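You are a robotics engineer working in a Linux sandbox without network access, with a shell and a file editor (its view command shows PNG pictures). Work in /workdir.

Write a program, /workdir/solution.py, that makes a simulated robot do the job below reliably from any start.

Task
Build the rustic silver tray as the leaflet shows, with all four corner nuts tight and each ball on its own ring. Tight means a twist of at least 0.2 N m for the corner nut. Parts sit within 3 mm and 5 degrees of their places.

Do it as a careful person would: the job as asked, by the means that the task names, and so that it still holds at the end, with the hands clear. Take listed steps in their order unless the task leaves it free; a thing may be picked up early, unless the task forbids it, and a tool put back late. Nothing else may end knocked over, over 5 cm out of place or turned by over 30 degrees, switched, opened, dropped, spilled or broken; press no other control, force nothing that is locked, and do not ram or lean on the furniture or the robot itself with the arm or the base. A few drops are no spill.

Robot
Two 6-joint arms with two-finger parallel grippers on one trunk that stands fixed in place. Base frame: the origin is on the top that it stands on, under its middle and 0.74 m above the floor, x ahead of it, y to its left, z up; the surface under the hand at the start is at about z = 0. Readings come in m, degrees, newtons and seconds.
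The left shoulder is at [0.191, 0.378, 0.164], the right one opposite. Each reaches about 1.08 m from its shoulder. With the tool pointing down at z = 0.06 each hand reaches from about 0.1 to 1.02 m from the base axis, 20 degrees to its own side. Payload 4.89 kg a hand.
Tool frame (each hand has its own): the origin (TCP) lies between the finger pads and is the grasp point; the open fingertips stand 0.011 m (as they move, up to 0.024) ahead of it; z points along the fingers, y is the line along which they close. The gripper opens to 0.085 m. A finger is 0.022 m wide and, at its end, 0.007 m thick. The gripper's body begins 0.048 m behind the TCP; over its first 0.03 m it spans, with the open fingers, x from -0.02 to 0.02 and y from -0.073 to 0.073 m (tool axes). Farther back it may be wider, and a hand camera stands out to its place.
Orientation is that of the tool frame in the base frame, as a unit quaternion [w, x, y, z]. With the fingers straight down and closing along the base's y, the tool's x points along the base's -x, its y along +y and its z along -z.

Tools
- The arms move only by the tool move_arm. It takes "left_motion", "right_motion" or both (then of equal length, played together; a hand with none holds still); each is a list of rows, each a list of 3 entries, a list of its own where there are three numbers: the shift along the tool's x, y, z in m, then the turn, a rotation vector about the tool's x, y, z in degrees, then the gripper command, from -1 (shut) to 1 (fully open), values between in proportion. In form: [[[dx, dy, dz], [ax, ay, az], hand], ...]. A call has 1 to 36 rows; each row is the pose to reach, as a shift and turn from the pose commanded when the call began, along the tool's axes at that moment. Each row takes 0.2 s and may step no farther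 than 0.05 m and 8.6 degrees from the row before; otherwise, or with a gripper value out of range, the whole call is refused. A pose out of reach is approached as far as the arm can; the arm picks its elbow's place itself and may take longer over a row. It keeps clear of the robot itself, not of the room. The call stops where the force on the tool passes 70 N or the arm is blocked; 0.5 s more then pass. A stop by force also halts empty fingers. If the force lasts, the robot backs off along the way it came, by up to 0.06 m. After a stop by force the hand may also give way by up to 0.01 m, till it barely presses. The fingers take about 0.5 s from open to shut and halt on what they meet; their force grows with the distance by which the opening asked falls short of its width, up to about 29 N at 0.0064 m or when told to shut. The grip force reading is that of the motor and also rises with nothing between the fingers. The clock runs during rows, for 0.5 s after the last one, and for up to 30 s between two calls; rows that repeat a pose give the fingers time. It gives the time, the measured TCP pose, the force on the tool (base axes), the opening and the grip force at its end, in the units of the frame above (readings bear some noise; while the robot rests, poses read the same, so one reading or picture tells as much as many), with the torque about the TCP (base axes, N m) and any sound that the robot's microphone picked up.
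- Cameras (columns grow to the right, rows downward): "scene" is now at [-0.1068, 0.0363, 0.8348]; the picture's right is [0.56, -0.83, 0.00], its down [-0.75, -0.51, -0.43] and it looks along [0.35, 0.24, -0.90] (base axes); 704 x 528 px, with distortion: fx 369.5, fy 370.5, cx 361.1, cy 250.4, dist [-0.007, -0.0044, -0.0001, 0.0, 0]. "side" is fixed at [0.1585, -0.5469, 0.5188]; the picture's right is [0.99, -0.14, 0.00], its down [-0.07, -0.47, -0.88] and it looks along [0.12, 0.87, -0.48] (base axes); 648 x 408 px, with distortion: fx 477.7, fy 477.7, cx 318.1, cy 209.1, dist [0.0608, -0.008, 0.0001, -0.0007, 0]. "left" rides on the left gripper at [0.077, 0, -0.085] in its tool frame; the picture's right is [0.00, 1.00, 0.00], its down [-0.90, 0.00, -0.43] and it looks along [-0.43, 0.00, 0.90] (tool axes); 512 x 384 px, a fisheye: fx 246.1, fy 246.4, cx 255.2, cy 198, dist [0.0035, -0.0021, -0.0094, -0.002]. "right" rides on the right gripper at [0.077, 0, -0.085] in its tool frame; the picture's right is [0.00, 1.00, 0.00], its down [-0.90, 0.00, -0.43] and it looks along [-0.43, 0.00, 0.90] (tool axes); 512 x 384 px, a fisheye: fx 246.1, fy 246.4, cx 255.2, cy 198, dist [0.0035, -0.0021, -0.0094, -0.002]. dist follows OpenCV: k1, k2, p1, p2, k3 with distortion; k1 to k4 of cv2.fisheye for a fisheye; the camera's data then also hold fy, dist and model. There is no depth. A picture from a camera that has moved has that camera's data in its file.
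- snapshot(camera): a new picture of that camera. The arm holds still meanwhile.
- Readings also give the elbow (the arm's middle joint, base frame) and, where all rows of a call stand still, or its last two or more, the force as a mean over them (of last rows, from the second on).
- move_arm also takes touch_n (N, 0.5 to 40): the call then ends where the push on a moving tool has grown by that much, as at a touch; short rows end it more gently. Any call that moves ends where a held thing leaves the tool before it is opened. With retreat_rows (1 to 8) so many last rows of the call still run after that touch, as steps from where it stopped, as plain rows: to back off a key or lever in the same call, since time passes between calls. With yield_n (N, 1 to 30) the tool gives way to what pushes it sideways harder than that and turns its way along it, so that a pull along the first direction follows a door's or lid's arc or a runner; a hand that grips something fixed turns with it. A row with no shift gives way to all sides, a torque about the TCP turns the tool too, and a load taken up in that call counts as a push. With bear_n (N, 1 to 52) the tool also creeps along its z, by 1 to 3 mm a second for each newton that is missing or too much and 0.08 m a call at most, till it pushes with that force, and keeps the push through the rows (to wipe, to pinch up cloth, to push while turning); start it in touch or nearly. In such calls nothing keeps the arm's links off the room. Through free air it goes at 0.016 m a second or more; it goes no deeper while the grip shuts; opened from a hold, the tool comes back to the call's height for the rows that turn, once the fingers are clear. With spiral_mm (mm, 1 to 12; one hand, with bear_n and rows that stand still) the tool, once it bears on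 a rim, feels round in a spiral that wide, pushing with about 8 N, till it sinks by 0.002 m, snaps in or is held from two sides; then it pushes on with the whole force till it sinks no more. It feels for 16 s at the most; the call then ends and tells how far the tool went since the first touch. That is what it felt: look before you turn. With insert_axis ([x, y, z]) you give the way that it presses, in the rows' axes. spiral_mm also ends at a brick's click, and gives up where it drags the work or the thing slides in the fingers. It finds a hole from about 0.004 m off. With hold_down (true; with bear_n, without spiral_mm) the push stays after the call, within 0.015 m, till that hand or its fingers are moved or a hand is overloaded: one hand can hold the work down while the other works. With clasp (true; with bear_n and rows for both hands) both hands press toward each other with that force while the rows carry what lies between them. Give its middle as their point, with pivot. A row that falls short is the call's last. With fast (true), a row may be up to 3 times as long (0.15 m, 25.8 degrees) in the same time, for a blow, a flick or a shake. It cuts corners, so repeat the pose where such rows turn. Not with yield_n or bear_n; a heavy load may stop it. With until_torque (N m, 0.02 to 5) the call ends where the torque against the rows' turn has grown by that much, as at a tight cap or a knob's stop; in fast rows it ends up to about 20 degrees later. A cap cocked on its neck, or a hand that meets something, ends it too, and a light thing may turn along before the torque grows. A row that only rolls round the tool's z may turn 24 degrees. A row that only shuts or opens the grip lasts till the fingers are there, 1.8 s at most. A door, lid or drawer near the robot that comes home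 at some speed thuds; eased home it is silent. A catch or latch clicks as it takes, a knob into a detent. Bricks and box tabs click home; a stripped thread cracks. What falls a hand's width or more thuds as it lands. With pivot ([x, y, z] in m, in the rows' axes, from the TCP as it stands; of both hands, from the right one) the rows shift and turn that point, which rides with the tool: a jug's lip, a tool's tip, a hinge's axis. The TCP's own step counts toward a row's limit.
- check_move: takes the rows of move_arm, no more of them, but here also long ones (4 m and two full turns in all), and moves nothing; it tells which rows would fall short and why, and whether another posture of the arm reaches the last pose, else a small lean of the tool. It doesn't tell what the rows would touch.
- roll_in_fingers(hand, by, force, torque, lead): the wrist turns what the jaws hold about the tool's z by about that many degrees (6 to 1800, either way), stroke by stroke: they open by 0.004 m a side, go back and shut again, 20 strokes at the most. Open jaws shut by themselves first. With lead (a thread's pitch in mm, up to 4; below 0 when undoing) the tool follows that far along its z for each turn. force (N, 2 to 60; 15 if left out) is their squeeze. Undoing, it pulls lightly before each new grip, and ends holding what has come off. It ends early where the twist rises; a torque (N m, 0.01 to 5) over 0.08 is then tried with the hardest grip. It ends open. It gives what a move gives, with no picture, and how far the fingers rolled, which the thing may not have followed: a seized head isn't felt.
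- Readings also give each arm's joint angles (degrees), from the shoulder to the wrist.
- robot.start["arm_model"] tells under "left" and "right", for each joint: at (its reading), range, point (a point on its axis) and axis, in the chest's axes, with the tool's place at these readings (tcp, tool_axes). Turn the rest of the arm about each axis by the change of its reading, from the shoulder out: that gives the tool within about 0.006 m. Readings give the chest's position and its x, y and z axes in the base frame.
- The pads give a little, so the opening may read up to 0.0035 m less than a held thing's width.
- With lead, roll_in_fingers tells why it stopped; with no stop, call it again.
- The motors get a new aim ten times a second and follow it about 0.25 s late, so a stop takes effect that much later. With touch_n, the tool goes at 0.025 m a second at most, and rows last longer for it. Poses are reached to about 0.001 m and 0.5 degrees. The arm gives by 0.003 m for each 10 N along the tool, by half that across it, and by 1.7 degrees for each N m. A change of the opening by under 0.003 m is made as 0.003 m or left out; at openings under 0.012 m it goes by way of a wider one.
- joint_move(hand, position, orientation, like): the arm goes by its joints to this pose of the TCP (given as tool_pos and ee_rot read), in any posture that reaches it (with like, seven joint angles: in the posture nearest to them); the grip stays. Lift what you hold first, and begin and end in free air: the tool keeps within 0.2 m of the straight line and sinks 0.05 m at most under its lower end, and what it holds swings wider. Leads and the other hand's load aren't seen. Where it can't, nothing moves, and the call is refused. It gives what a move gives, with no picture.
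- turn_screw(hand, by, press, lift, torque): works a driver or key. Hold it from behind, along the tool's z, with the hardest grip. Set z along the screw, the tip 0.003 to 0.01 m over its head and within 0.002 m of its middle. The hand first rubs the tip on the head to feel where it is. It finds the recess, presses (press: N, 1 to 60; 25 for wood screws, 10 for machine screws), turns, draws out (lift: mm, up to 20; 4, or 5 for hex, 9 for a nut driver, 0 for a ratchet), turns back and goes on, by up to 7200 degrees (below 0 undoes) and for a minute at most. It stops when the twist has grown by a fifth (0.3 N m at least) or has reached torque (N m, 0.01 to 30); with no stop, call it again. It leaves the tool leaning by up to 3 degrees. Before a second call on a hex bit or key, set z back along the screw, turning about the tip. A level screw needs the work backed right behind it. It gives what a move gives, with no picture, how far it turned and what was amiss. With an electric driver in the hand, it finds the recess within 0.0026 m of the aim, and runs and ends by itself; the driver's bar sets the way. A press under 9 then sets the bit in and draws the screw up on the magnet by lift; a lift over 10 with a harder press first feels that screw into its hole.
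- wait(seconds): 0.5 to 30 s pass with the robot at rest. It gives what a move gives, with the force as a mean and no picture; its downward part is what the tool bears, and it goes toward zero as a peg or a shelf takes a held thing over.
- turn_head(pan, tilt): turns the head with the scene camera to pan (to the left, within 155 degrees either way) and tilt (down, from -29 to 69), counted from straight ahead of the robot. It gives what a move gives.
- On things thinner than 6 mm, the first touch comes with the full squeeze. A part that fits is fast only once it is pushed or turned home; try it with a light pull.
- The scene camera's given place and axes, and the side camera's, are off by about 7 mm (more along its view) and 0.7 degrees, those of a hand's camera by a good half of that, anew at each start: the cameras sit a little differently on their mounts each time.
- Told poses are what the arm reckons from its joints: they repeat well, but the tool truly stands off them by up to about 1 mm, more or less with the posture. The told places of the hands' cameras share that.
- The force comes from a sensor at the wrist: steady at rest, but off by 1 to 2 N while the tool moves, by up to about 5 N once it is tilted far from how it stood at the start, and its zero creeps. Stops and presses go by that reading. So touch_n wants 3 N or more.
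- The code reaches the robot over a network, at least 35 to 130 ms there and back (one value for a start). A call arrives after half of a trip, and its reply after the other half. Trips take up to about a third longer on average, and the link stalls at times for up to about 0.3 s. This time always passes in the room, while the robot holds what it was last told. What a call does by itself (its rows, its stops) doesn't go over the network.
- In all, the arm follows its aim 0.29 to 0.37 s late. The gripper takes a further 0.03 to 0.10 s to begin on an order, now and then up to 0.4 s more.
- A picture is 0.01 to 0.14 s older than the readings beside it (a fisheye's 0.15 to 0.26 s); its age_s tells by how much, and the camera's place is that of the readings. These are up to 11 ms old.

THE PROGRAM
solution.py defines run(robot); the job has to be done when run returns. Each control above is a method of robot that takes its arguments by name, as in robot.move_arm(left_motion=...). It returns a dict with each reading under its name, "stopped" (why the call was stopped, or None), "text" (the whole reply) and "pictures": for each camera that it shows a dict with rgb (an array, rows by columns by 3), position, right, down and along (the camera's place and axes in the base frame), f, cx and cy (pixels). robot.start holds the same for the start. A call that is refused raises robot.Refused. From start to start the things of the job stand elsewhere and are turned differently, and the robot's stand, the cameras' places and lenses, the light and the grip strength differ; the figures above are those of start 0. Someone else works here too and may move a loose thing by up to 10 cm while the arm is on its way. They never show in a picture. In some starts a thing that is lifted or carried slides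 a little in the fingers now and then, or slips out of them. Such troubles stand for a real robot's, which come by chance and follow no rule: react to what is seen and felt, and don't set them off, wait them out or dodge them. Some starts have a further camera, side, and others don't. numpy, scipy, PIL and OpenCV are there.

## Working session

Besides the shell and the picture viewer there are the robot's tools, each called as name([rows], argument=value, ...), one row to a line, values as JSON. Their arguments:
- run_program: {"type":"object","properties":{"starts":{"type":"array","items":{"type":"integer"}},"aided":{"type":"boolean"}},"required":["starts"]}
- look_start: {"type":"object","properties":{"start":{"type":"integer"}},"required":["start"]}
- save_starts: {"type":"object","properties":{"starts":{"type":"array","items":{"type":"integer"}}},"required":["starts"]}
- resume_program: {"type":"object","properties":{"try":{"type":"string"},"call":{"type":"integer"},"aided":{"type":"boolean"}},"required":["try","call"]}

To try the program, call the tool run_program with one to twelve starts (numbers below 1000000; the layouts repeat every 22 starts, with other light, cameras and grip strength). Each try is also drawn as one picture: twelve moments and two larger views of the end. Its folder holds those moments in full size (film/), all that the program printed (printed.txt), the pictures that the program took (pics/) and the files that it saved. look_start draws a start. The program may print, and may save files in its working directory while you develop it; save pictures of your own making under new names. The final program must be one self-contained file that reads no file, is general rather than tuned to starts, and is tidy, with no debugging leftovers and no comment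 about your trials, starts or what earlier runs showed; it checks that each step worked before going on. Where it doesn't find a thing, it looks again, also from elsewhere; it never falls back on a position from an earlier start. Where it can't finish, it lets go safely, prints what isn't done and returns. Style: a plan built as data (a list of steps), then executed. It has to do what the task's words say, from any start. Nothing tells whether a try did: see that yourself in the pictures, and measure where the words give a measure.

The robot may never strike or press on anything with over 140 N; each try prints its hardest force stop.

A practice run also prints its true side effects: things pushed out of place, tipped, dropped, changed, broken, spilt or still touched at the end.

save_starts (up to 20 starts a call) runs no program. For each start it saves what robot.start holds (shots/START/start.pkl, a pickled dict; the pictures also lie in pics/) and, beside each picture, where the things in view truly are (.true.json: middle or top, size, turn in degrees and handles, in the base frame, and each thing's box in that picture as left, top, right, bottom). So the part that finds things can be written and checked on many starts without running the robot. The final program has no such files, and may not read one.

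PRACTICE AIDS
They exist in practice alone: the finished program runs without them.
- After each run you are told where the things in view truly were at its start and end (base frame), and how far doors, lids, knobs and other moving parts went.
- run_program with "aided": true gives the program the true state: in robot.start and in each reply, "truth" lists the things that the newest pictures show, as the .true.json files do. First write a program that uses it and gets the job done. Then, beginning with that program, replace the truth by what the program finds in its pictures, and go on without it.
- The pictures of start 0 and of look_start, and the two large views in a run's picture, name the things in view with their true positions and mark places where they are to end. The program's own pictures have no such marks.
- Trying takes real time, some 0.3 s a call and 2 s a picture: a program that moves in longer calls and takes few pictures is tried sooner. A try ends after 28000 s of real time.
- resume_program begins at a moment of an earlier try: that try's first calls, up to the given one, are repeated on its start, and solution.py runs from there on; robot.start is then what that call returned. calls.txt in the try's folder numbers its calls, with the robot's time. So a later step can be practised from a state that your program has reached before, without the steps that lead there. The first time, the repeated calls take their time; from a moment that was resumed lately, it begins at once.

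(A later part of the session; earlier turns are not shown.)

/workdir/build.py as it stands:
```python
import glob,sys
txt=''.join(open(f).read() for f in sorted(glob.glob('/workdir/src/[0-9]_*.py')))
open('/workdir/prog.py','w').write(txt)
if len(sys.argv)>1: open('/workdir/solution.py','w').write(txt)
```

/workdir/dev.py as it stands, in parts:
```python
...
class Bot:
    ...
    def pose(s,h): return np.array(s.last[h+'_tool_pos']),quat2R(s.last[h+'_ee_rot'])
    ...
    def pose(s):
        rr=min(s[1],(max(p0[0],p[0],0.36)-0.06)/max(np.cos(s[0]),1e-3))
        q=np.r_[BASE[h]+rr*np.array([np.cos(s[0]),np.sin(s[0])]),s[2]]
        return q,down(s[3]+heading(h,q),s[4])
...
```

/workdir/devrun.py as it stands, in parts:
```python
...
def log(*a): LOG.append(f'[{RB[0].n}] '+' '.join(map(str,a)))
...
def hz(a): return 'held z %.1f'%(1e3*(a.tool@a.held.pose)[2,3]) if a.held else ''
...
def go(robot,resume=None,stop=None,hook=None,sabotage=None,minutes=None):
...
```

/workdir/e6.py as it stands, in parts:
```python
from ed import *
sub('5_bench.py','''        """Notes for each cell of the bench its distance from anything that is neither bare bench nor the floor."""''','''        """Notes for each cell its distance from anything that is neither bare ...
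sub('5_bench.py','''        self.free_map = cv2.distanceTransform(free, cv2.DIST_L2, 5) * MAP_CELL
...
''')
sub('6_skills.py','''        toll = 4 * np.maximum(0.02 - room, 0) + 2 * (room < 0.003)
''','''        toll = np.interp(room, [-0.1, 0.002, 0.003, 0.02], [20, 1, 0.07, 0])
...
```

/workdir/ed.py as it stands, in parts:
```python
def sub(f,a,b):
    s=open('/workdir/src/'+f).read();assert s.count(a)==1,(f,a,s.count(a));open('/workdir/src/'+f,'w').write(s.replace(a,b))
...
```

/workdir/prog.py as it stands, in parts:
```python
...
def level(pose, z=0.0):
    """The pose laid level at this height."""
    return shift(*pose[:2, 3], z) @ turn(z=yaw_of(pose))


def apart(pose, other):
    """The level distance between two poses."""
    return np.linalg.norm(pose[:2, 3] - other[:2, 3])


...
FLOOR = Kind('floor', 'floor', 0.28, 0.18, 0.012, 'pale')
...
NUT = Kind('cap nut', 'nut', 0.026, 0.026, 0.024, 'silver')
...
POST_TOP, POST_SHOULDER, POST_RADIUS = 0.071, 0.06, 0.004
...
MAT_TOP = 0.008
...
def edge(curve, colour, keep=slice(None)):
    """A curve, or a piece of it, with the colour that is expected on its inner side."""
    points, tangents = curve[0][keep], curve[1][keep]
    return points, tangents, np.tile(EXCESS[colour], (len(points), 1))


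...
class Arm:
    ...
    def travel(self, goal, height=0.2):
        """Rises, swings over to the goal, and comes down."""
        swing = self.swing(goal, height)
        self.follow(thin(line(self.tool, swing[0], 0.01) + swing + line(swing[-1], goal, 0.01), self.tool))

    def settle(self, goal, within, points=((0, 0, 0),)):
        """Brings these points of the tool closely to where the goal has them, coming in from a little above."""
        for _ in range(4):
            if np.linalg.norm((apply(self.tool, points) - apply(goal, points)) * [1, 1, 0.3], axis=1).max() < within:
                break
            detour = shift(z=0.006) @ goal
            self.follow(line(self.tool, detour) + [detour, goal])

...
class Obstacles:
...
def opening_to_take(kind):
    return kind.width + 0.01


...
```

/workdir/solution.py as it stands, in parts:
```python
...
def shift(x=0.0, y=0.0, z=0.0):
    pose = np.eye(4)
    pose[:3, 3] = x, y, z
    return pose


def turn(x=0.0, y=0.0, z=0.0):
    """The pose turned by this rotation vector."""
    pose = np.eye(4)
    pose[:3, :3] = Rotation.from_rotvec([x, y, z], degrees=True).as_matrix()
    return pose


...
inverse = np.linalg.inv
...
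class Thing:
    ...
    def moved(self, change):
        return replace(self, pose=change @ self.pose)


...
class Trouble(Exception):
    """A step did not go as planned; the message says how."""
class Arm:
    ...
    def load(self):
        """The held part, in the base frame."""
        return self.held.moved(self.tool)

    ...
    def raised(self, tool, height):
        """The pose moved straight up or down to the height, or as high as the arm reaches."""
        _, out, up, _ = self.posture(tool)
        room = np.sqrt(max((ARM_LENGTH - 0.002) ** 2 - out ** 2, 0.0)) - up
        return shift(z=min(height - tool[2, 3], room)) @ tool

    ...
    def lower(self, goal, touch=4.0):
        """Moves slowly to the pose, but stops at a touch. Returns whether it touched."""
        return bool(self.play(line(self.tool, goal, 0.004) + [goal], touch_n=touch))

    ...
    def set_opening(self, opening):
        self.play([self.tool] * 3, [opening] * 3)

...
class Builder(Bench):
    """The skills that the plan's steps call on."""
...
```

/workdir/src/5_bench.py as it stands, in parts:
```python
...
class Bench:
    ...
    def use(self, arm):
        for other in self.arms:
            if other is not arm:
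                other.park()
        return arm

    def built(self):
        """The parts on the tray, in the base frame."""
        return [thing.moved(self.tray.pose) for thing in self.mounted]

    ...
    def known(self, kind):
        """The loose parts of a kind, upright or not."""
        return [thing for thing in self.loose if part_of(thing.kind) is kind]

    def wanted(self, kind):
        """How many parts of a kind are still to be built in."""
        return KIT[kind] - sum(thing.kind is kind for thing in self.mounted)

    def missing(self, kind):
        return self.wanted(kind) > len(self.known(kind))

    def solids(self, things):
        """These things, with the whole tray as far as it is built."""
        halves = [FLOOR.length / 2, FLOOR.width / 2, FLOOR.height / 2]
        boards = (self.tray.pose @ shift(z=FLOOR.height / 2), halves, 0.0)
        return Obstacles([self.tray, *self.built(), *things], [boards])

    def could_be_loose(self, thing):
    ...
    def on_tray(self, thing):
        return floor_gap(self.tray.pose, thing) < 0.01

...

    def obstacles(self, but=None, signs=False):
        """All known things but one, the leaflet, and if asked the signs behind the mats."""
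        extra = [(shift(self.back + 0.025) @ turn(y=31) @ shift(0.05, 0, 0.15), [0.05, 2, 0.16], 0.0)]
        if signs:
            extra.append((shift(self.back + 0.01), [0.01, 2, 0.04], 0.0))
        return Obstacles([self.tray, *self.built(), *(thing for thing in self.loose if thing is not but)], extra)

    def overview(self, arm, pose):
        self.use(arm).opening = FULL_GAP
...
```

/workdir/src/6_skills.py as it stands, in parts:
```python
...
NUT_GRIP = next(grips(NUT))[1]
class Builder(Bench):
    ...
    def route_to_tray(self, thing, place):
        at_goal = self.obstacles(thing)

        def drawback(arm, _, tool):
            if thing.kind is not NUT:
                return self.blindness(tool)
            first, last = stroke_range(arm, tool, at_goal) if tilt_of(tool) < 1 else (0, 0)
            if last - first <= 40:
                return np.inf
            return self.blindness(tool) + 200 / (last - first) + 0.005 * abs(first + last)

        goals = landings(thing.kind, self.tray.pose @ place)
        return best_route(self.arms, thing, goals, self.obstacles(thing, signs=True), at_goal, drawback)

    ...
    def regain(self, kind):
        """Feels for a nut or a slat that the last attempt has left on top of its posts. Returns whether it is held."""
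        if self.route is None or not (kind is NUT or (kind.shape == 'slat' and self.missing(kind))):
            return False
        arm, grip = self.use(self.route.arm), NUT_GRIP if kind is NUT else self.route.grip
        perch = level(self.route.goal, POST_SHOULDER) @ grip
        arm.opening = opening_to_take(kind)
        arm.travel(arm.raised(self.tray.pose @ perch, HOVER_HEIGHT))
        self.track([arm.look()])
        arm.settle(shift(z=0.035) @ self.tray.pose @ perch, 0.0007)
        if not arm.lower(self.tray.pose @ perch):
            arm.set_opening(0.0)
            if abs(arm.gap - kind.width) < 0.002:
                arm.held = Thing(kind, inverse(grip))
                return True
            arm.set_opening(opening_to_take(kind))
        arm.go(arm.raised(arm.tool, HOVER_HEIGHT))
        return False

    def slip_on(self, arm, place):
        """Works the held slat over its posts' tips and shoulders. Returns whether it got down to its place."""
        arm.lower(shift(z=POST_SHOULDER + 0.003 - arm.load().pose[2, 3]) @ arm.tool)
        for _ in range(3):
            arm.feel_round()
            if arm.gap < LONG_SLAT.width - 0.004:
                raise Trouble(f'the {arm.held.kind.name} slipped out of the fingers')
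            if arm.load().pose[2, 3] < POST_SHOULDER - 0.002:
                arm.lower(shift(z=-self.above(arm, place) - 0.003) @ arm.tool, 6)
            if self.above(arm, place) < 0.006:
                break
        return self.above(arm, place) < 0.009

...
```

```bash
cd /workdir && cat > exp5.py <<'E'
import devrun
from devrun import *
def hook(b):
    old=Builder.slip_on;done=set();rng=np.random.default_rng(int(b.arms[0].readings['left_tool_pos'][0]*1e4)%1000)
    def slip_on(s,arm,place):
        key=len(s.mounted)
        if key in done: return old(s,arm,place)
        done.add(key);load=arm.load().pose;roll=rng.choice([-1,1])*rng.uniform(10,19)
        tool=load@shift(z=.006)@turn(x=roll)@shift(z=-.006)@inverse(arm.held.pose)
        arm.go(tool);arm.lower(shift(z=.064-load[2,3])@tool,3)
        arm.set_opening(arm.held.kind.width+.012);arm.go(arm.raised(arm.tool,.16));arm.set_opening(0.0);log('  SABOTAGE roll %.0f'%roll,hz(arm))
        arm.held=(arm.load().moved(shift(z=-.06))).moved(inverse(arm.tool))
        raise Trouble('slipped (sabotage)')
    Builder.slip_on=slip_on
def run(robot): devrun.go(robot,stop=10,hook=hook,minutes=25)
E
python3 build.py; printf 'import sys; sys.path.insert(0,"/workdir")\nfrom exp5 import run\n' > solution.py
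```

```text
(no output)
```

run_program(starts=[102,99,93], aided=true)

```text
start 102: the program ran to its end; ended at 1324 s after 428 calls; force stops 0; side effects: none; picture: runs/064_start102/film.png
truly, at the start (base frame, m): plank floor middle [0.309, 0.328, 0.035], turned -90.0 degrees; long slat middle [0.315, 0.524, 0.014], turned 3.0 degrees; long slat middle [0.312, 0.57, 0.014], turned 3.0 degrees; long slat middle [0.309, 0.616, 0.014], turned 3.0 degrees; long slat middle [0.307, 0.662, 0.014], turned 3.0 degrees; short slat middle [0.289, 0.707, 0.014], turned 3.0 degrees; short slat middle [0.286, 0.753, 0.014], turned 3.0 degrees; tray handle middle [0.303, 0.132, 0.03], turned 0.0 degrees; tray handle middle [0.303, 0.082, 0.03], turned 0.0 degrees; ball ring middle [0.173, -0.019, 0.016], turned -47.0 degrees; white plastered ball middle [0.208, -0.093, 0.033], turned -90.0 degrees; ball ring middle [0.25, -0.033, 0.016], turned -89.0 degrees; large silver ball middle [0.281, -0.093, 0.039], turned -90.0 degrees; ball ring middle [0.372, -0.029, 0.016], turned -90.0 degrees; small silver ball middle [0.354, -0.093, 0.029], turned -90.0 degrees; ball ring middle [0.442, -0.002, 0.016], turned -122.0 degrees
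truly, at the end (base frame, m): plank floor middle [0.375, 0.327, 0.035], turned -90.0 degrees; long slat middle [0.314, 0.526, 0.014], turned 4.0 degrees; long slat middle [0.312, 0.57, 0.014], turned 3.0 degrees; long slat middle [0.451, 0.326, 0.018], turned 90.0 degrees; long slat middle [0.3, 0.327, 0.018], turned 90.0 degrees; short slat middle [0.374, 0.485, 0.006], turned -177.0 degrees; short slat middle [0.375, 0.202, 0.03], turned 0.0 degrees; tray handle middle [0.303, 0.132, 0.03], turned 0.0 degrees; tray handle middle [0.303, 0.082, 0.03], turned 0.0 degrees; ball ring middle [0.173, -0.019, 0.016], turned -47.0 degrees; white plastered ball middle [0.208, -0.093, 0.033], turned -90.0 degrees; ball ring middle [0.25, -0.033, 0.016], turned -89.0 degrees; large silver ball middle [0.281, -0.093, 0.039], turned -90.0 degrees; ball ring middle [0.372, -0.029, 0.016], turned -90.0 degrees; small silver ball middle [0.354, -0.093, 0.029], turned -90.0 degrees; ball ring middle [0.442, -0.002, 0.016], turned -122.0 degrees
144 layer 1: long slat 2: no arm can take the long slat as it lies
228 layer 2: short slat 1: the fingers missed the toppled short slat
290 layer 2: short slat 2: the fingers missed the short slat
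312 layer 2: short slat 2: the fingers missed the short slat
338 layer 2: short slat 2: the fingers missed the toppled short slat
out of real time
real 1527

start 99: the program ran to its end; ended at 1488 s after 499 calls; force stops 0; side effects: none; picture: runs/064_start99/film.png
truly, at the start (base frame, m): plank floor middle [0.294, -0.221, 0.035], turned 102.0 degrees; long slat middle [0.368, -0.02, 0.014], turned 0.0 degrees; long slat middle [0.368, 0.026, 0.014], turned 0.0 degrees; long slat middle [0.368, 0.072, 0.014], turned 0.0 degrees; long slat middle [0.368, 0.118, 0.014], turned 0.0 degrees; short slat middle [0.353, 0.164, 0.014], turned 0.0 degrees; short slat middle [0.353, 0.21, 0.014], turned 0.0 degrees; tray handle middle [0.353, -0.418, 0.03], turned 0.0 degrees; tray handle middle [0.353, -0.468, 0.03], turned 0.0 degrees; ball ring middle [0.276, -0.579, 0.016], turned -90.0 degrees; white plastered ball middle [0.258, -0.643, 0.033], turned -90.0 degrees; ball ring middle [0.336, -0.57, 0.016], turned -118.0 degrees; large silver ball middle [0.331, -0.643, 0.039], turned -90.0 degrees; ball ring middle [0.422, -0.579, 0.016], turned -90.0 degrees; small silver ball middle [0.404, -0.643, 0.029], turned -90.0 degrees; ball ring middle [0.495, -0.579, 0.016], turned -90.0 degrees
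truly, at the end (base frame, m): plank floor middle [0.382, -0.22, 0.035], turned 101.0 degrees; long slat middle [0.309, -0.234, 0.018], turned -79.0 degrees; long slat middle [0.454, -0.207, 0.06], turned -78.0 degrees; long slat middle [0.455, -0.205, 0.018], turned -79.0 degrees; long slat middle [0.31, -0.235, 0.042], turned 101.0 degrees; short slat middle [0.407, -0.342, 0.03], turned 12.0 degrees; short slat middle [0.358, -0.097, 0.03], turned 12.0 degrees; tray handle middle [0.353, -0.418, 0.03], turned 0.0 degrees; tray handle middle [0.353, -0.468, 0.03], turned 0.0 degrees; ball ring middle [0.276, -0.579, 0.016], turned -90.0 degrees; white plastered ball middle [0.258, -0.643, 0.033], turned -90.0 degrees; ball ring middle [0.336, -0.57, 0.016], turned -118.0 degrees; large silver ball middle [0.331, -0.643, 0.039], turned -90.0 degrees; ball ring middle [0.422, -0.579, 0.016], turned -90.0 degrees; small silver ball middle [0.404, -0.643, 0.029], turned -90.0 degrees; ball ring middle [0.495, -0.579, 0.016], turned -90.0 degrees
134 layer 2: short slat 1: the right arm did not get to [0.37 0.21 0.09]: 
233 layer 2: short slat 2: the fingers missed the toppled short slat
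334 layer 3: long slat 1: the long slat does not go down to its place
out of real time
real 1529

start 93: the program ran to its end; ended at 1626 s after 521 calls; force stops 0; side effects: none; picture: runs/064_start93/film.png
truly, at the start (base frame, m): plank floor middle [0.318, -0.209, 0.035], turned -4.0 degrees; long slat middle [0.368, -0.02, 0.014], turned 0.0 degrees; long slat middle [0.368, 0.026, 0.014], turned 0.0 degrees; long slat middle [0.368, 0.072, 0.014], turned 0.0 degrees; long slat middle [0.368, 0.118, 0.014], turned 0.0 degrees; short slat middle [0.353, 0.164, 0.014], turned 0.0 degrees; short slat middle [0.353, 0.21, 0.014], turned 0.0 degrees; tray handle middle [0.353, -0.418, 0.03], turned 0.0 degrees; tray handle middle [0.353, -0.468, 0.03], turned 0.0 degrees; ball ring middle [0.225, -0.575, 0.016], turned 12.0 degrees; white plastered ball middle [0.258, -0.643, 0.033], turned -90.0 degrees; ball ring middle [0.349, -0.579, 0.016], turned -90.0 degrees; large silver ball middle [0.331, -0.643, 0.039], turned -90.0 degrees; ball ring middle [0.422, -0.579, 0.016], turned -90.0 degrees; small silver ball middle [0.404, -0.643, 0.029], turned -90.0 degrees; ball ring middle [0.495, -0.579, 0.016], turned -90.0 degrees
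truly, at the end (base frame, m): plank floor middle [0.367, -0.209, 0.035], turned -35.0 degrees; long slat middle [0.411, -0.147, 0.018], turned 145.0 degrees; long slat middle [0.322, -0.271, 0.06], turned -36.0 degrees; long slat middle [0.41, -0.147, 0.042], turned 144.0 degrees; long slat middle [0.324, -0.27, 0.018], turned 144.0 degrees; short slat middle [0.47, -0.281, 0.03], turned -125.0 degrees; short slat middle [0.266, -0.136, 0.03], turned -125.0 degrees; tray handle middle [0.353, -0.418, 0.03], turned 0.0 degrees; tray handle middle [0.353, -0.468, 0.03], turned 0.0 degrees; ball ring middle [0.225, -0.575, 0.016], turned 12.0 degrees; white plastered ball middle [0.258, -0.643, 0.033], turned -90.0 degrees; ball ring middle [0.349, -0.579, 0.016], turned -90.0 degrees; large silver ball middle [0.331, -0.643, 0.039], turned -90.0 degrees; ball ring middle [0.422, -0.579, 0.016], turned -90.0 degrees; small silver ball middle [0.404, -0.643, 0.029], turned -90.0 degrees; ball ring middle [0.495, -0.579, 0.016], turned -90.0 degrees
210 layer 1: long slat 2: the long slat does not go down to its place
346 layer 3: long slat 1: the fingers missed the toppled long slat
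414 layer 3: long slat 2: no arm can take the long slat as it lies
out of real time
real 1519
```

```bash
cd /workdir && python3 build.py 1; for s in 102 99 93; do echo "== $s"; grep -h "SABOTAGE\|regain\|##\|looked round\|sighted [TF]\|slip_on\|STOP" runs/064_start$s/log.txt | sed 's/looked round//; s/grip.*//; s/layer .: //; s/slipped (sabotage)//' | cut -c1-100 | grep -v "## [lsh]" | tr -s ' ' | tr '\n' ';' | sed 's/## done[^;]*;/DONE\n/g'; done
```

```text
== 102
[38] DONE
[60] DONE
[78] SABOTAGE roll -12 held z 135.2;[87] long slat [449. 328.] missing True TILTED ;[92] sighted True z 12.7 t0.0 0.80;[92] DONE
[111] SABOTAGE roll 12 held z 134.3;[120] long slat [302. 329.] missing False TILTED long slat(330,328,18 y89.0 t180);[125] sighted False z 5.9 t0.8 0.30;[125] regain False;[144] long slat [330. 329.] missing False TILTED long slat(330,330,18 y89.0 t180);[152] sighted False z 9.9 t3.8 0.36;[152] regain False;[169] slip_on True held z 12.2 ;[176] sighted True z 13.4 t0.2 0.73;[176] DONE
[195] SABOTAGE roll 13 held z 135.1;[204] short slat [375. 201.] missing False TILTED long slat(300,327,18 y90.0 t180); short slat(37;[209] sighted False z 26.3 t1.3 0.28;[209] regain False;[228] short slat [377. 196.] missing True TILTED long slat(300,327,18 y90.0 t180);[237] sighted True z 24.7 t0.4 0.71;[237] DONE
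[256] SABOTAGE roll 13 held z 135.2;[265] short slat [374. 453.] missing False TILTED long slat(300,327,18 y90.0 t180); short slat(37;[270] sighted False z 20.7 t3.0 0.30;[270] regain False;[290] short slat [373. 486.] missing False TILTED long slat(300,327,18 y90.0 t180); short slat(37;[296] sighted False z 20.1 t0.3 0.23;[296] regain False;[312] short slat [373. 486.] missing False TILTED long slat(300,327,18 y90.0 t180); short slat(37;[318] sighted False z 19.6 t2.7 0.30;[318] regain False;[338] short slat [375. 478.] missing False TILTED long slat(300,327,18 y90.0 t180); short slat(37;[344] sighted False z 23.2 t2.8 0.27;[344] regain False;[356] short slat [374. 481.] missing True TILTED long slat(300,327,18 y90.0 t180); short slat(374;[364] short slat [200. 662.] missing True TILTED short slat(374,485,6 y-177.0 t180);[372] short slat [420. 662.] missing True TILTED short slat(374,485,6 y-177.0 t180);[380] short slat [200. 872.] missing True TILTED ;[388] short slat [420. 872.] missing True TILTED ;[396] short slat [200. 452.] missing True TILTED long slat(300,327,18 y90.0 t180); short slat(374;[404] short slat [420. 452.] missing False TILTED long slat(300,327,18 y90.0 t180); short slat(37;[416] short slat [373. 480.] missing False TILTED long slat(300,327,18 y90.0 t180); short slat(37;[428] short slat [387. 497.] missing False TILTED long slat(300,327,18 y90.0 t180); short slat(37;== 99
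[40] DONE
[52] DONE
[74] SABOTAGE roll -11 held z 134.9;[84] long slat [ 311. -235.] missing True TILTED ;[88] sighted True z 12.6 t0.1 0.76;[88] DONE
[111] SABOTAGE roll -17 held z 136.0;[121] long slat [ 458. -206.] missing False TILTED ;[125] sighted True z 12.4 t0.2 0.82;[125] DONE
[134] STOP stopped in row 5 (right hand): the held thing left the tool; the commanded pose is now ;[144] short slat [353. 211.] missing False TILTED short slat(365,248,10 y-1.0 t158);[164] SABOTAGE roll -19 held z 133.9;[173] short slat [359. -97.] missing True TILTED short slat(360,-98,30 y11.0 t180);[178] sighted True z 24.9 t0.4 0.66;[178] DONE
[202] SABOTAGE roll -10 held z 135.1;[212] short slat [ 407. -341.] missing False TILTED short slat(407,-342,71 y12.0 t14); short slat;[216] sighted False z 20.9 t2.0 0.26;[216] regain False;[233] short slat [ 350. -460.] missing True TILTED short slat(407,-342,71 y12.0 t14);[239] sighted False z 21.0 t2.6 0.26;[244] regain True;[247] slip_on True held z 21.0 ;[254] sighted True z 24.2 t0.1 0.75;[254] DONE
[272] SABOTAGE roll -11 held z 135.8;[282] long slat [ 308. -234.] missing False TILTED long slat(310,-235,54 y101.0 t5); short slat(3;[286] sighted False z 48.8 t4.9 0.81;[286] regain False;[298] long slat [ 308. -234.] missing True TILTED long slat(310,-235,54 y101.0 t5); short slat(36;[321] slip_on False held z 50.7 ;[334] slip_on False held z 50.5 ;[344] sighted True z 36.8 t0.0 0.79;[344] DONE
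[365] SABOTAGE roll 11 held z 135.0;[375] long slat [ 454. -205.] missing False TILTED long slat(454,-207,60 y-78.0 t9); short slat(3;[379] sighted False z 51.5 t5.3 0.67;[379] regain False;[394] long slat [ 451. -205.] missing True TILTED long slat(454,-207,60 y-78.0 t9); short slat(35;[402] long slat [420. 16.] missing True TILTED long slat(454,-207,60 y-78.0 t9); short slat(358,;[413] long slat [200. 16.] missing True TILTED short slat(358,-97,30 y12.0 t180);[424] long slat [420. 226.] missing True TILTED ;[435] long slat [ 420. -194.] missing True TILTED long slat(454,-207,60 y-78.0 t9); short slat(35;[443] long slat [ 382. -219.] missing False TILTED long slat(454,-207,60 y-78.0 t9); short slat(3;[458] long slat [ 457. -203.] missing True TILTED long slat(454,-207,60 y-78.0 t9); short slat(35;[466] long slat [420. 16.] missing True TILTED long slat(454,-207,60 y-78.0 t9); short slat(358,;[477] long slat [200. 16.] missing True TILTED short slat(358,-97,30 y12.0 t180);[488] long slat [420. 226.] missing True TILTED ;[499] long slat [ 420. -194.] missing True TILTED long slat(454,-207,60 y-78.0 t9); short slat(35;== 93
[40] DONE
[51] DONE
[71] SABOTAGE roll 19 held z 135.8;[81] long slat [ 411. -145.] missing False TILTED long slat(421,-120,10 y145.0 t177);[85] sighted False z 1.7 t0.5 0.43;[85] regain False;[119] slip_on True held z 12.4 ;[126] sighted True z 12.7 t0.3 0.73;[126] DONE
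[145] SABOTAGE roll 18 held z 135.3;[155] long slat [ 325. -267.] missing False TILTED long slat(411,-147,18 y145.0 t180); long slat(;[159] sighted False z 10.5 t1.6 0.24;[159] regain False;[173] long slat [374. 5.] missing True TILTED long slat(411,-147,18 y145.0 t180); long slat(325;[197] slip_on False held z 23.8 ;[210] slip_on False held z 23.4 ;[220] sighted True z 13.0 t0.1 0.81;[220] DONE
[243] SABOTAGE roll -15 held z 135.9;[253] short slat [ 470. -281.] missing True TILTED long slat(411,-147,18 y145.0 t180);[257] sighted True z 24.6 t0.1 0.68;[257] DONE
[275] SABOTAGE roll -19 held z 135.6;[285] short slat [ 268. -138.] missing True TILTED long slat(411,-147,18 y145.0 t180);[289] sighted True z 23.3 t0.2 0.73;[289] DONE
[308] SABOTAGE roll 14 held z 134.7;[318] long slat [ 412. -147.] missing False TILTED long slat(411,-147,18 y145.0 t180); long slat(;[322] sighted False z 39.4 t0.5 0.43;[322] regain False;[346] long slat [ 415. -141.] missing True TILTED long slat(411,-147,18 y145.0 t180);[355] sighted True z 37.3 t0.1 0.79;[355] DONE
[374] SABOTAGE roll 12 held z 135.7;[384] long slat [ 323. -270.] missing False TILTED long slat(411,-147,18 y145.0 t180); long slat(;[388] sighted False z 45.2 t2.7 0.49;[388] regain False;[400] long slat [ 325. -271.] missing False TILTED long slat(411,-147,18 y145.0 t180); long slat(;[414] long slat [ 324. -270.] missing False TILTED long slat(411,-147,18 y145.0 t180); long slat(;[423] sighted False z 43.9 t2.3 0.49;[423] regain False;[435] long slat [ 323. -271.] missing True TILTED long slat(411,-147,18 y145.0 t180); long slat(3;[446] long slat [420. 16.] missing True TILTED long slat(411,-147,18 y145.0 t180);[457] long slat [200. 16.] missing True TILTED long slat(411,-147,18 y145.0 t180);[468] long slat [420. 226.] missing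 True TILTED ;[479] long slat [ 420. -194.] missing True TILTED long slat(411,-147,18 y145.0 t180); long slat(3;[487] long slat [ 367. -209.] missing True TILTED long slat(411,-147,18 y145.0 t180); long slat(3;[498] long slat [200. 226.] missing True TILTED ;[506] long slat [ 200. -194.] missing False TILTED long slat(411,-147,18 y145.0 t180); long slat(;[521] long slat [ 324. -271.] missing True TILTED long slat(411,-147,18 y145.0 t180); long slat(3;
```

```bash
cd /workdir
python3 - <<'E'
from ed import *
sub('6_skills.py','''        """Feels for a nut or a slat that the last attempt has left on top of its posts. Returns whether it is held."""
        if self.route is None or not (kind is NUT or (kind.shape == 'slat' and self.missing(kind))):
            return False
        arm, grip = self.use(self.route.arm), NUT_GRIP if kind is NUT else self.route.grip
        perch = level(self.route.goal, POST_SHOULDER) @ grip
''','''        """Feels for a nut or a slat that the last attempt has left on its posts. Returns whether it is now held."""
        if self.route is None or kind.shape not in ('nut', 'slat'):
            return False
        arm, goal = self.route.arm, self.route.goal
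        elsewhere = [thing for thing in self.known(kind) if apart(thing.pose, self.tray.pose @ goal) > 0.02]
        if kind is not NUT and len(elsewhere) >= self.wanted(kind):
            return False
        grip, height = (NUT_GRIP, goal[2, 3]) if kind is NUT else (self.route.grip, max(goal[2, 3] + 0.006, 0.044))
        perch = level(goal, height) @ grip
''')
sub('6_skills.py','''        arm.opening = opening_to_take(kind)
        arm.travel(arm.raised(self.tray.pose @ perch''','''        self.use(arm).opening = opening_to_take(kind)
        arm.travel(arm.raised(self.tray.pose @ perch''')
sub('6_skills.py','''        arm.settle(shift(z=0.035) @ self.tray.pose @ perch, 0.0007)''','''        arm.settle(shift(z=0.095 - height) @ self.tray.pose @ perch, 0.0007)''')
sub('6_skills.py','''        arm.lower(shift(z=POST_SHOULDER + 0.003 - arm.load().pose[2, 3]) @ arm.tool)''','''        arm.lower(shift(z=min(0.0, POST_SHOULDER + 0.003 - arm.load().pose[2, 3])) @ arm.tool)''')
sub('5_bench.py','''    def solids(self, things):
        """These things, with the whole tray as far as it is built."""
        halves = [FLOOR.length / 2, FLOOR.width / 2, FLOOR.height / 2]
        boards = (self.tray.pose @ shift(z=FLOOR.height / 2), halves, 0.0)
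        return Obstacles([self.tray, *self.built(), *things], [boards])
''','''    def boards(self, top):
        """The floor, up to this height, as an obstacle."""
        return self.tray.pose @ shift(z=top - FLOOR.height / 2), np.array(FLOOR_SIZE) / 2, 0.0

    def solids(self, things):
        """These things, with the whole tray as far as it is built."""
        return Obstacles([self.tray, *self.built(), *things], [self.boards(FLOOR.height)])
'''.replace('np.array(FLOOR_SIZE) / 2','halves').replace('''        return self.tray.pose @ shift(z=top''','''        halves = [FLOOR.length / 2, FLOOR.width / 2, FLOOR.height / 2]
        return self.tray.pose @ shift(z=top'''))
sub('5_bench.py','''        """All known things but one, the leaflet, and if asked the signs behind the mats."""''','''        """All known things but one, the leaflet, and if asked the low things: the mats' signs and the floor's edge."""''')
sub('5_bench.py','''            extra.append((shift(self.back + 0.01), [0.01, 2, 0.04], 0.0))
''','''            extra.append((shift(self.back + 0.01), [0.01, 2, 0.04], 0.0))
        if signs and but and not self.on_tray(but) and but.pose[2, 3] < MAT_TOP / 2:
            extra.append(self.boards(FLOOR.height))
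''')
s=open('src/5_bench.py').read()
s=s.replace('''    def boards(self, top):
        """The floor, up to this height, as an obstacle."""''','''    def boards(self):
        """The floor as an obstacle."""''').replace('shift(z=top - FLOOR.height / 2)','shift(z=FLOOR.height / 2)').replace('self.boards(FLOOR.height)','self.boards()')
open('src/5_bench.py','w').write(s)
E
sed -i 's/signs=True/low=True/; s/signs=False/low=False/; s/if signs:/if low:/; s/if signs and/if low and/' src/*.py
sed -n 62,102p src/5_bench.py; grep -n "signs" src/*.py sim2.py | head; grep -n "^class Obstacles" -A36 src/4_*.py | cut -d- -f2-
```

```text
    def boards(self):
        """The floor as an obstacle."""
        halves = [FLOOR.length / 2, FLOOR.width / 2, FLOOR.height / 2]
        return self.tray.pose @ shift(z=FLOOR.height / 2), halves, 0.0

    def solids(self, things):
        """These things, with the whole tray as far as it is built."""
        return Obstacles([self.tray, *self.built(), *things], [self.boards()])

    def could_be_loose(self, thing):
        """Whether any of a thing's kind are left, and its spot is not taken by the tray."""
        room = self.solids([]).distance(apply(thing.pose, spine(thing.kind)))
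        return self.wanted(part_of(thing.kind)) > 0 and room > (0.008 if part_of(thing.kind) is NUT else 0.002)

    def look_alikes(self, kind):
        """The kind, with the loose ones that might be taken for it."""
        return [other for other in KIT
                if self.wanted(other) and other.colour == kind.colour and (other.length > 0.1) == (kind.length > 0.1)]

    def on_tray(self, thing):
        return floor_gap(self.tray.pose, thing) < 0.01

    def hemmed_in(self, thing):
        """Whether a thing lies so near the tray that its walls are in the gripper's way."""
        return floor_gap(self.tray.pose, thing) < 0.052

    def obstacles(self, but=None, low=False):
        """All known things but one, the leaflet, and if asked the low things: the mats' signs and the floor's edge."""
        extra = [(shift(self.back + 0.025) @ turn(y=31) @ shift(0.05, 0, 0.15), [0.05, 2, 0.16], 0.0)]
        if low:
            extra.append((shift(self.back + 0.01), [0.01, 2, 0.04], 0.0))
        if low and but and not self.on_tray(but) and but.pose[2, 3] < MAT_TOP / 2:
            extra.append(self.boards())
        return Obstacles([self.tray, *self.built(), *(thing for thing in self.loose if thing is not but)], extra)

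    def overview(self, arm, pose):
        self.use(arm).opening = FULL_GAP
        arm.travel(arm.raised(pose, pose[2, 3]), pose[2, 3])
        return arm.look()

    def plausible(self, thing, view):
src/5_bench.py:89:        """All known things but one, the leaflet, and if asked the low things: the mats' signs and the floor's edge."""
sim2.py:37:            out.append(f'FAIL{i}:{k.name}{ps(t.pose)}gap{floor_gap(b.tray.pose,t)*1e3:.0f},nb{1e3*b.obstacles(t,signs=True).distance(apply(t.pose,spine(k))):.0f}');b.loose.remove(t);b.mount(Thing(k,b.tray.pose@pl));continue
21:class Obstacles:
    def __init__(self, things, extra=()):
        poses, halves, roundings = zip(*[block for thing in things for block in blocks(thing)], *extra)
        self.frames, self.halves, self.roundings = inverse(poses), np.array(halves), np.array(roundings)

    def distance(self, points):
        """The least distance of the points from the obstacles; below zero one is inside."""
        local = points @ self.frames[:, :3, :3].transpose(0, 2, 1) + self.frames[:, None, :3, 3]
        beyond = abs(local) - self.halves[:, None]
        distances = np.linalg.norm(np.maximum(beyond, 0), axis=2) + np.minimum(beyond.max(axis=2), 0)
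        return (distances - self.roundings[:, None]).min()


@functools.lru_cache
def hand_points(gap):
    """Points all over the gripper, its camera and the wrist, in the tool frame."""
    solids = gripper_boxes(gap) + [box([0.06, -0.02, -0.11], [0.095, 0.02, -0.07]),
                                   box([-0.035, -0.035, -0.28], [0.035, 0.035, -0.12])]
    return np.vstack([points for solid in solids
                      for points in (solid, (solid[:4] + solid[4:]) / 2, (solid[::2] + solid[1::2]) / 2)])


def is_lopsided(kind):
    return kind.upright in (NUT, HANDLE) and not is_round(kind)


def grips(kind, ends_too=False):
    """Ways to hold a part: (cost, the tool's pose in the part's frame). Just to move it, its ends will do too."""
    offsets = {0.28: [0.045, 0.03, 0.06, 0.0], 0.18: [0.0, -0.015, 0.015]}.get(kind.length, [0.0])
    ends = [share * kind.length for share in (0.23, -0.23, 0.36, -0.36) if ends_too and kind.length > 0.1]
    if kind.shape == 'ball' or kind.upright is NUT:
        middle, lowest = kind.height / 2, kind.height / 2 - (0.008 if kind.upright else 0.012)
    elif kind.upright:
        middle, lowest = kind.height - 0.007, kind.height - 0.013
    else:
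        middle, lowest = 0.007, 0.003 if kind is NUT else 0.001
    facings = (0, 180) if is_lopsided(kind) else (0,)
```

```bash
cd /workdir && ls && wc -l src/*.py && cat build.py && cat st.sh
```

```text
__pycache__
both.sh
build.py
cases.pkl
dev.py
devrun.py
ds.pkl
ds.py
e1.py
e2.py
e3.py
e4.py
e5.py
e6.py
ed.py
ev1.py
ev10.py
ev11.py
ev12.py
ev13.py
ev14.py
ev15.py
ev16.py
ev17.py
ev18.py
ev19.py
ev2.py
ev20.py
ev21.py
ev3.py
ev4.py
ev5.py
ev6.py
ev7.py
ev8.py
ev9.py
exp1.py
exp2.py
exp3.py
exp4.py
exp5.py
exp6.py
final_a.py
final_b.py
final_c.py
g2.py
g3.py
geo.py
geo2.py
grain.py
lg.sh
mc.txt
montage.py
o1.txt
o2.txt
off.py
pics
prog.py
runs
shots
show.py
sim1.py
sim2.py
slides.py
solution.py
src
src_v1
src_v2
src_v3
src_v4
src_v5
src_v6
src_v7
st.sh
start0
t1.py
t10.py
t11.py
t12.py
t13.py
t14.py
t15.py
t16.py
t17.py
t18.py
t19.py
t2.py
t20.py
t21.py
t22.py
t23.py
t24.py
t25.py
t26.py
t27.py
t28.py
t3.py
t4.py
t5.py
t6.py
t7.py
t8.py
t9.py
terms0.pkl
terms1.pkl
v
vf.py
vv.py
x.npy
   361 src/1_parts.py
   410 src/2_vision.py
   221 src/3_arm.py
   146 src/4_grips.py
   308 src/5_bench.py
   564 src/6_skills.py
    62 src/7_plan.py
  2072 total
import glob,sys
txt=''.join(open(f).read() for f in sorted(glob.glob('/workdir/src/[0-9]_*.py')))
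open('/workdir/prog.py','w').write(txt)
if len(sys.argv)>1: open('/workdir/solution.py','w').write(txt)
#!/bin/bash
# st.sh "args of devrun.go"
cd /workdir; python3 build.py
printf 'import sys; sys.path.insert(0,"/workdir")\nimport devrun\ndef run(robot): devrun.go(robot,%s)\n' "$1" > solution.py
```

```bash
cd /workdir && python3 build.py && awk 'length>120' prog.py | head && diff final_c.py prog.py
```

```text
1199a1200,1204
>     def boards(self):
>         """The floor as an obstacle."""
>         halves = [FLOOR.length / 2, FLOOR.width / 2, FLOOR.height / 2]
>         return self.tray.pose @ shift(z=FLOOR.height / 2), halves, 0.0
> 
1202,1204c1207
<         halves = [FLOOR.length / 2, FLOOR.width / 2, FLOOR.height / 2]
<         boards = (self.tray.pose @ shift(z=FLOOR.height / 2), halves, 0.0)
<         return Obstacles([self.tray, *self.built(), *things], [boards])
---
>         return Obstacles([self.tray, *self.built(), *things], [self.boards()])
1223,1224c1226,1227
<     def obstacles(self, but=None, signs=False):
<         """All known things but one, the leaflet, and if asked the signs behind the mats."""
---
>     def obstacles(self, but=None, low=False):
>         """All known things but one, the leaflet, and if asked the low things: the mats' signs and the floor's edge."""
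1226c1229
<         if signs:
---
>         if low:
1227a1231,1232
>         if low and but and not self.on_tray(but) and but.pose[2, 3] < MAT_TOP / 2:
>             extra.append(self.boards())
1547c1552
<         return best_route(self.arms, thing, goals, self.obstacles(thing, signs=True), at_goal, drawback)
---
>         return best_route(self.arms, thing, goals, self.obstacles(thing, low=True), at_goal, drawback)
1555c1560
<         obstacles, tray, spots = self.obstacles(signs=True), self.solids([]), []
---
>         obstacles, tray, spots = self.obstacles(low=True), self.solids([]), []
1565c1570
<         kind, obstacles, routes = part_of(thing.kind), self.obstacles(thing, signs=True), []
---
>         kind, obstacles, routes = part_of(thing.kind), self.obstacles(thing, low=True), []
1618c1623
<             kind, obstacles = thing.kind, self.obstacles(thing, signs=True)
---
>             kind, obstacles = thing.kind, self.obstacles(thing, low=True)
1764c1769
<         kind, grip, obstacles = arm.held.kind, inverse(arm.held.pose), self.obstacles(signs=True)
---
>         kind, grip, obstacles = arm.held.kind, inverse(arm.held.pose), self.obstacles(low=True)
1773c1778
<         """Lines a part of the kind up over the place. Returns the arm that holds it, and the place as turned for it."""
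---
>         """Lines a part of the kind up over the place, and notes its route, with the goal in the tray's frame."""
1783c1788
<                 return route.arm, turned
---
>                 return
1831a1837,1859
>     def regain(self, kind):
>         """Feels for a nut or a slat that the last attempt has left on its posts. Returns whether it is now held."""
>         if self.route is None or kind.shape not in ('nut', 'slat'):
>             return False
>         arm, goal = self.route.arm, self.route.goal
>         elsewhere = [thing for thing in self.known(kind) if apart(thing.pose, self.tray.pose @ goal) > 0.02]
>         if kind is not NUT and len(elsewhere) >= self.wanted(kind):
>             return False
>         grip, height = (NUT_GRIP, goal[2, 3]) if kind is NUT else (self.route.grip, max(goal[2, 3] + 0.006, 0.044))
>         perch = level(goal, height) @ grip
>         self.use(arm).opening = opening_to_take(kind)
>         arm.travel(arm.raised(self.tray.pose @ perch, HOVER_HEIGHT))
>         self.track([arm.look()])
>         arm.settle(shift(z=0.095 - height) @ self.tray.pose @ perch, 0.0007)
>         if not arm.lower(self.tray.pose @ perch):
>             arm.set_opening(0.0)
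>             if abs(arm.gap - kind.width) < 0.002:
>                 arm.held = Thing(kind, inverse(grip))
>                 return True
>             arm.set_opening(opening_to_take(kind))
>         arm.go(arm.raised(arm.tool, HOVER_HEIGHT))
>         return False
> 
1834c1862
<         arm.lower(shift(z=POST_SHOULDER + 0.003 - arm.load().pose[2, 3]) @ arm.tool)
---
>         arm.lower(shift(z=min(0.0, POST_SHOULDER + 0.003 - arm.load().pose[2, 3])) @ arm.tool)
1860c1888,1890
<         arm, place = self.bring(kind, place)
---
>         if not self.regain(kind):
>             self.bring(kind, place)
>         arm, place = self.route.arm, self.route.goal
1877,1893d1906
<     def regain_nut(self):
<         """Feels for a nut on the post of the last attempt. Returns whether the fingers now hold one there."""
<         arm, tool = self.use(self.route.arm), self.tray.pose @ self.route.goal @ NUT_GRIP
<         arm.opening = opening_to_take(NUT)
<         arm.travel(arm.raised(tool, HOVER_HEIGHT))
<         self.track([arm.look()])
<         tool = self.tray.pose @ self.route.goal @ NUT_GRIP
<         arm.settle(shift(z=0.035) @ tool, 0.0007)
<         if not arm.lower(tool):
<             arm.set_opening(0.0)
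<             if abs(arm.gap - NUT.width) < 0.002:
<                 arm.held = Thing(NUT, inverse(NUT_GRIP))
<                 return True
<             arm.set_opening(opening_to_take(NUT))
<         arm.go(arm.raised(arm.tool, HOVER_HEIGHT))
<         return False
< 
1896,1898c1909,1911
<         if self.route is None or not self.regain_nut():
<             arm, turned = self.bring(kind, place)
<             if not self.press_home(arm, turned, 0.0092) and not arm.is_anchored():
---
>         if not self.regain(kind):
>             self.bring(kind, place)
>             if not self.press_home(self.route.arm, self.route.goal, 0.0092) and not self.route.arm.is_anchored():
```

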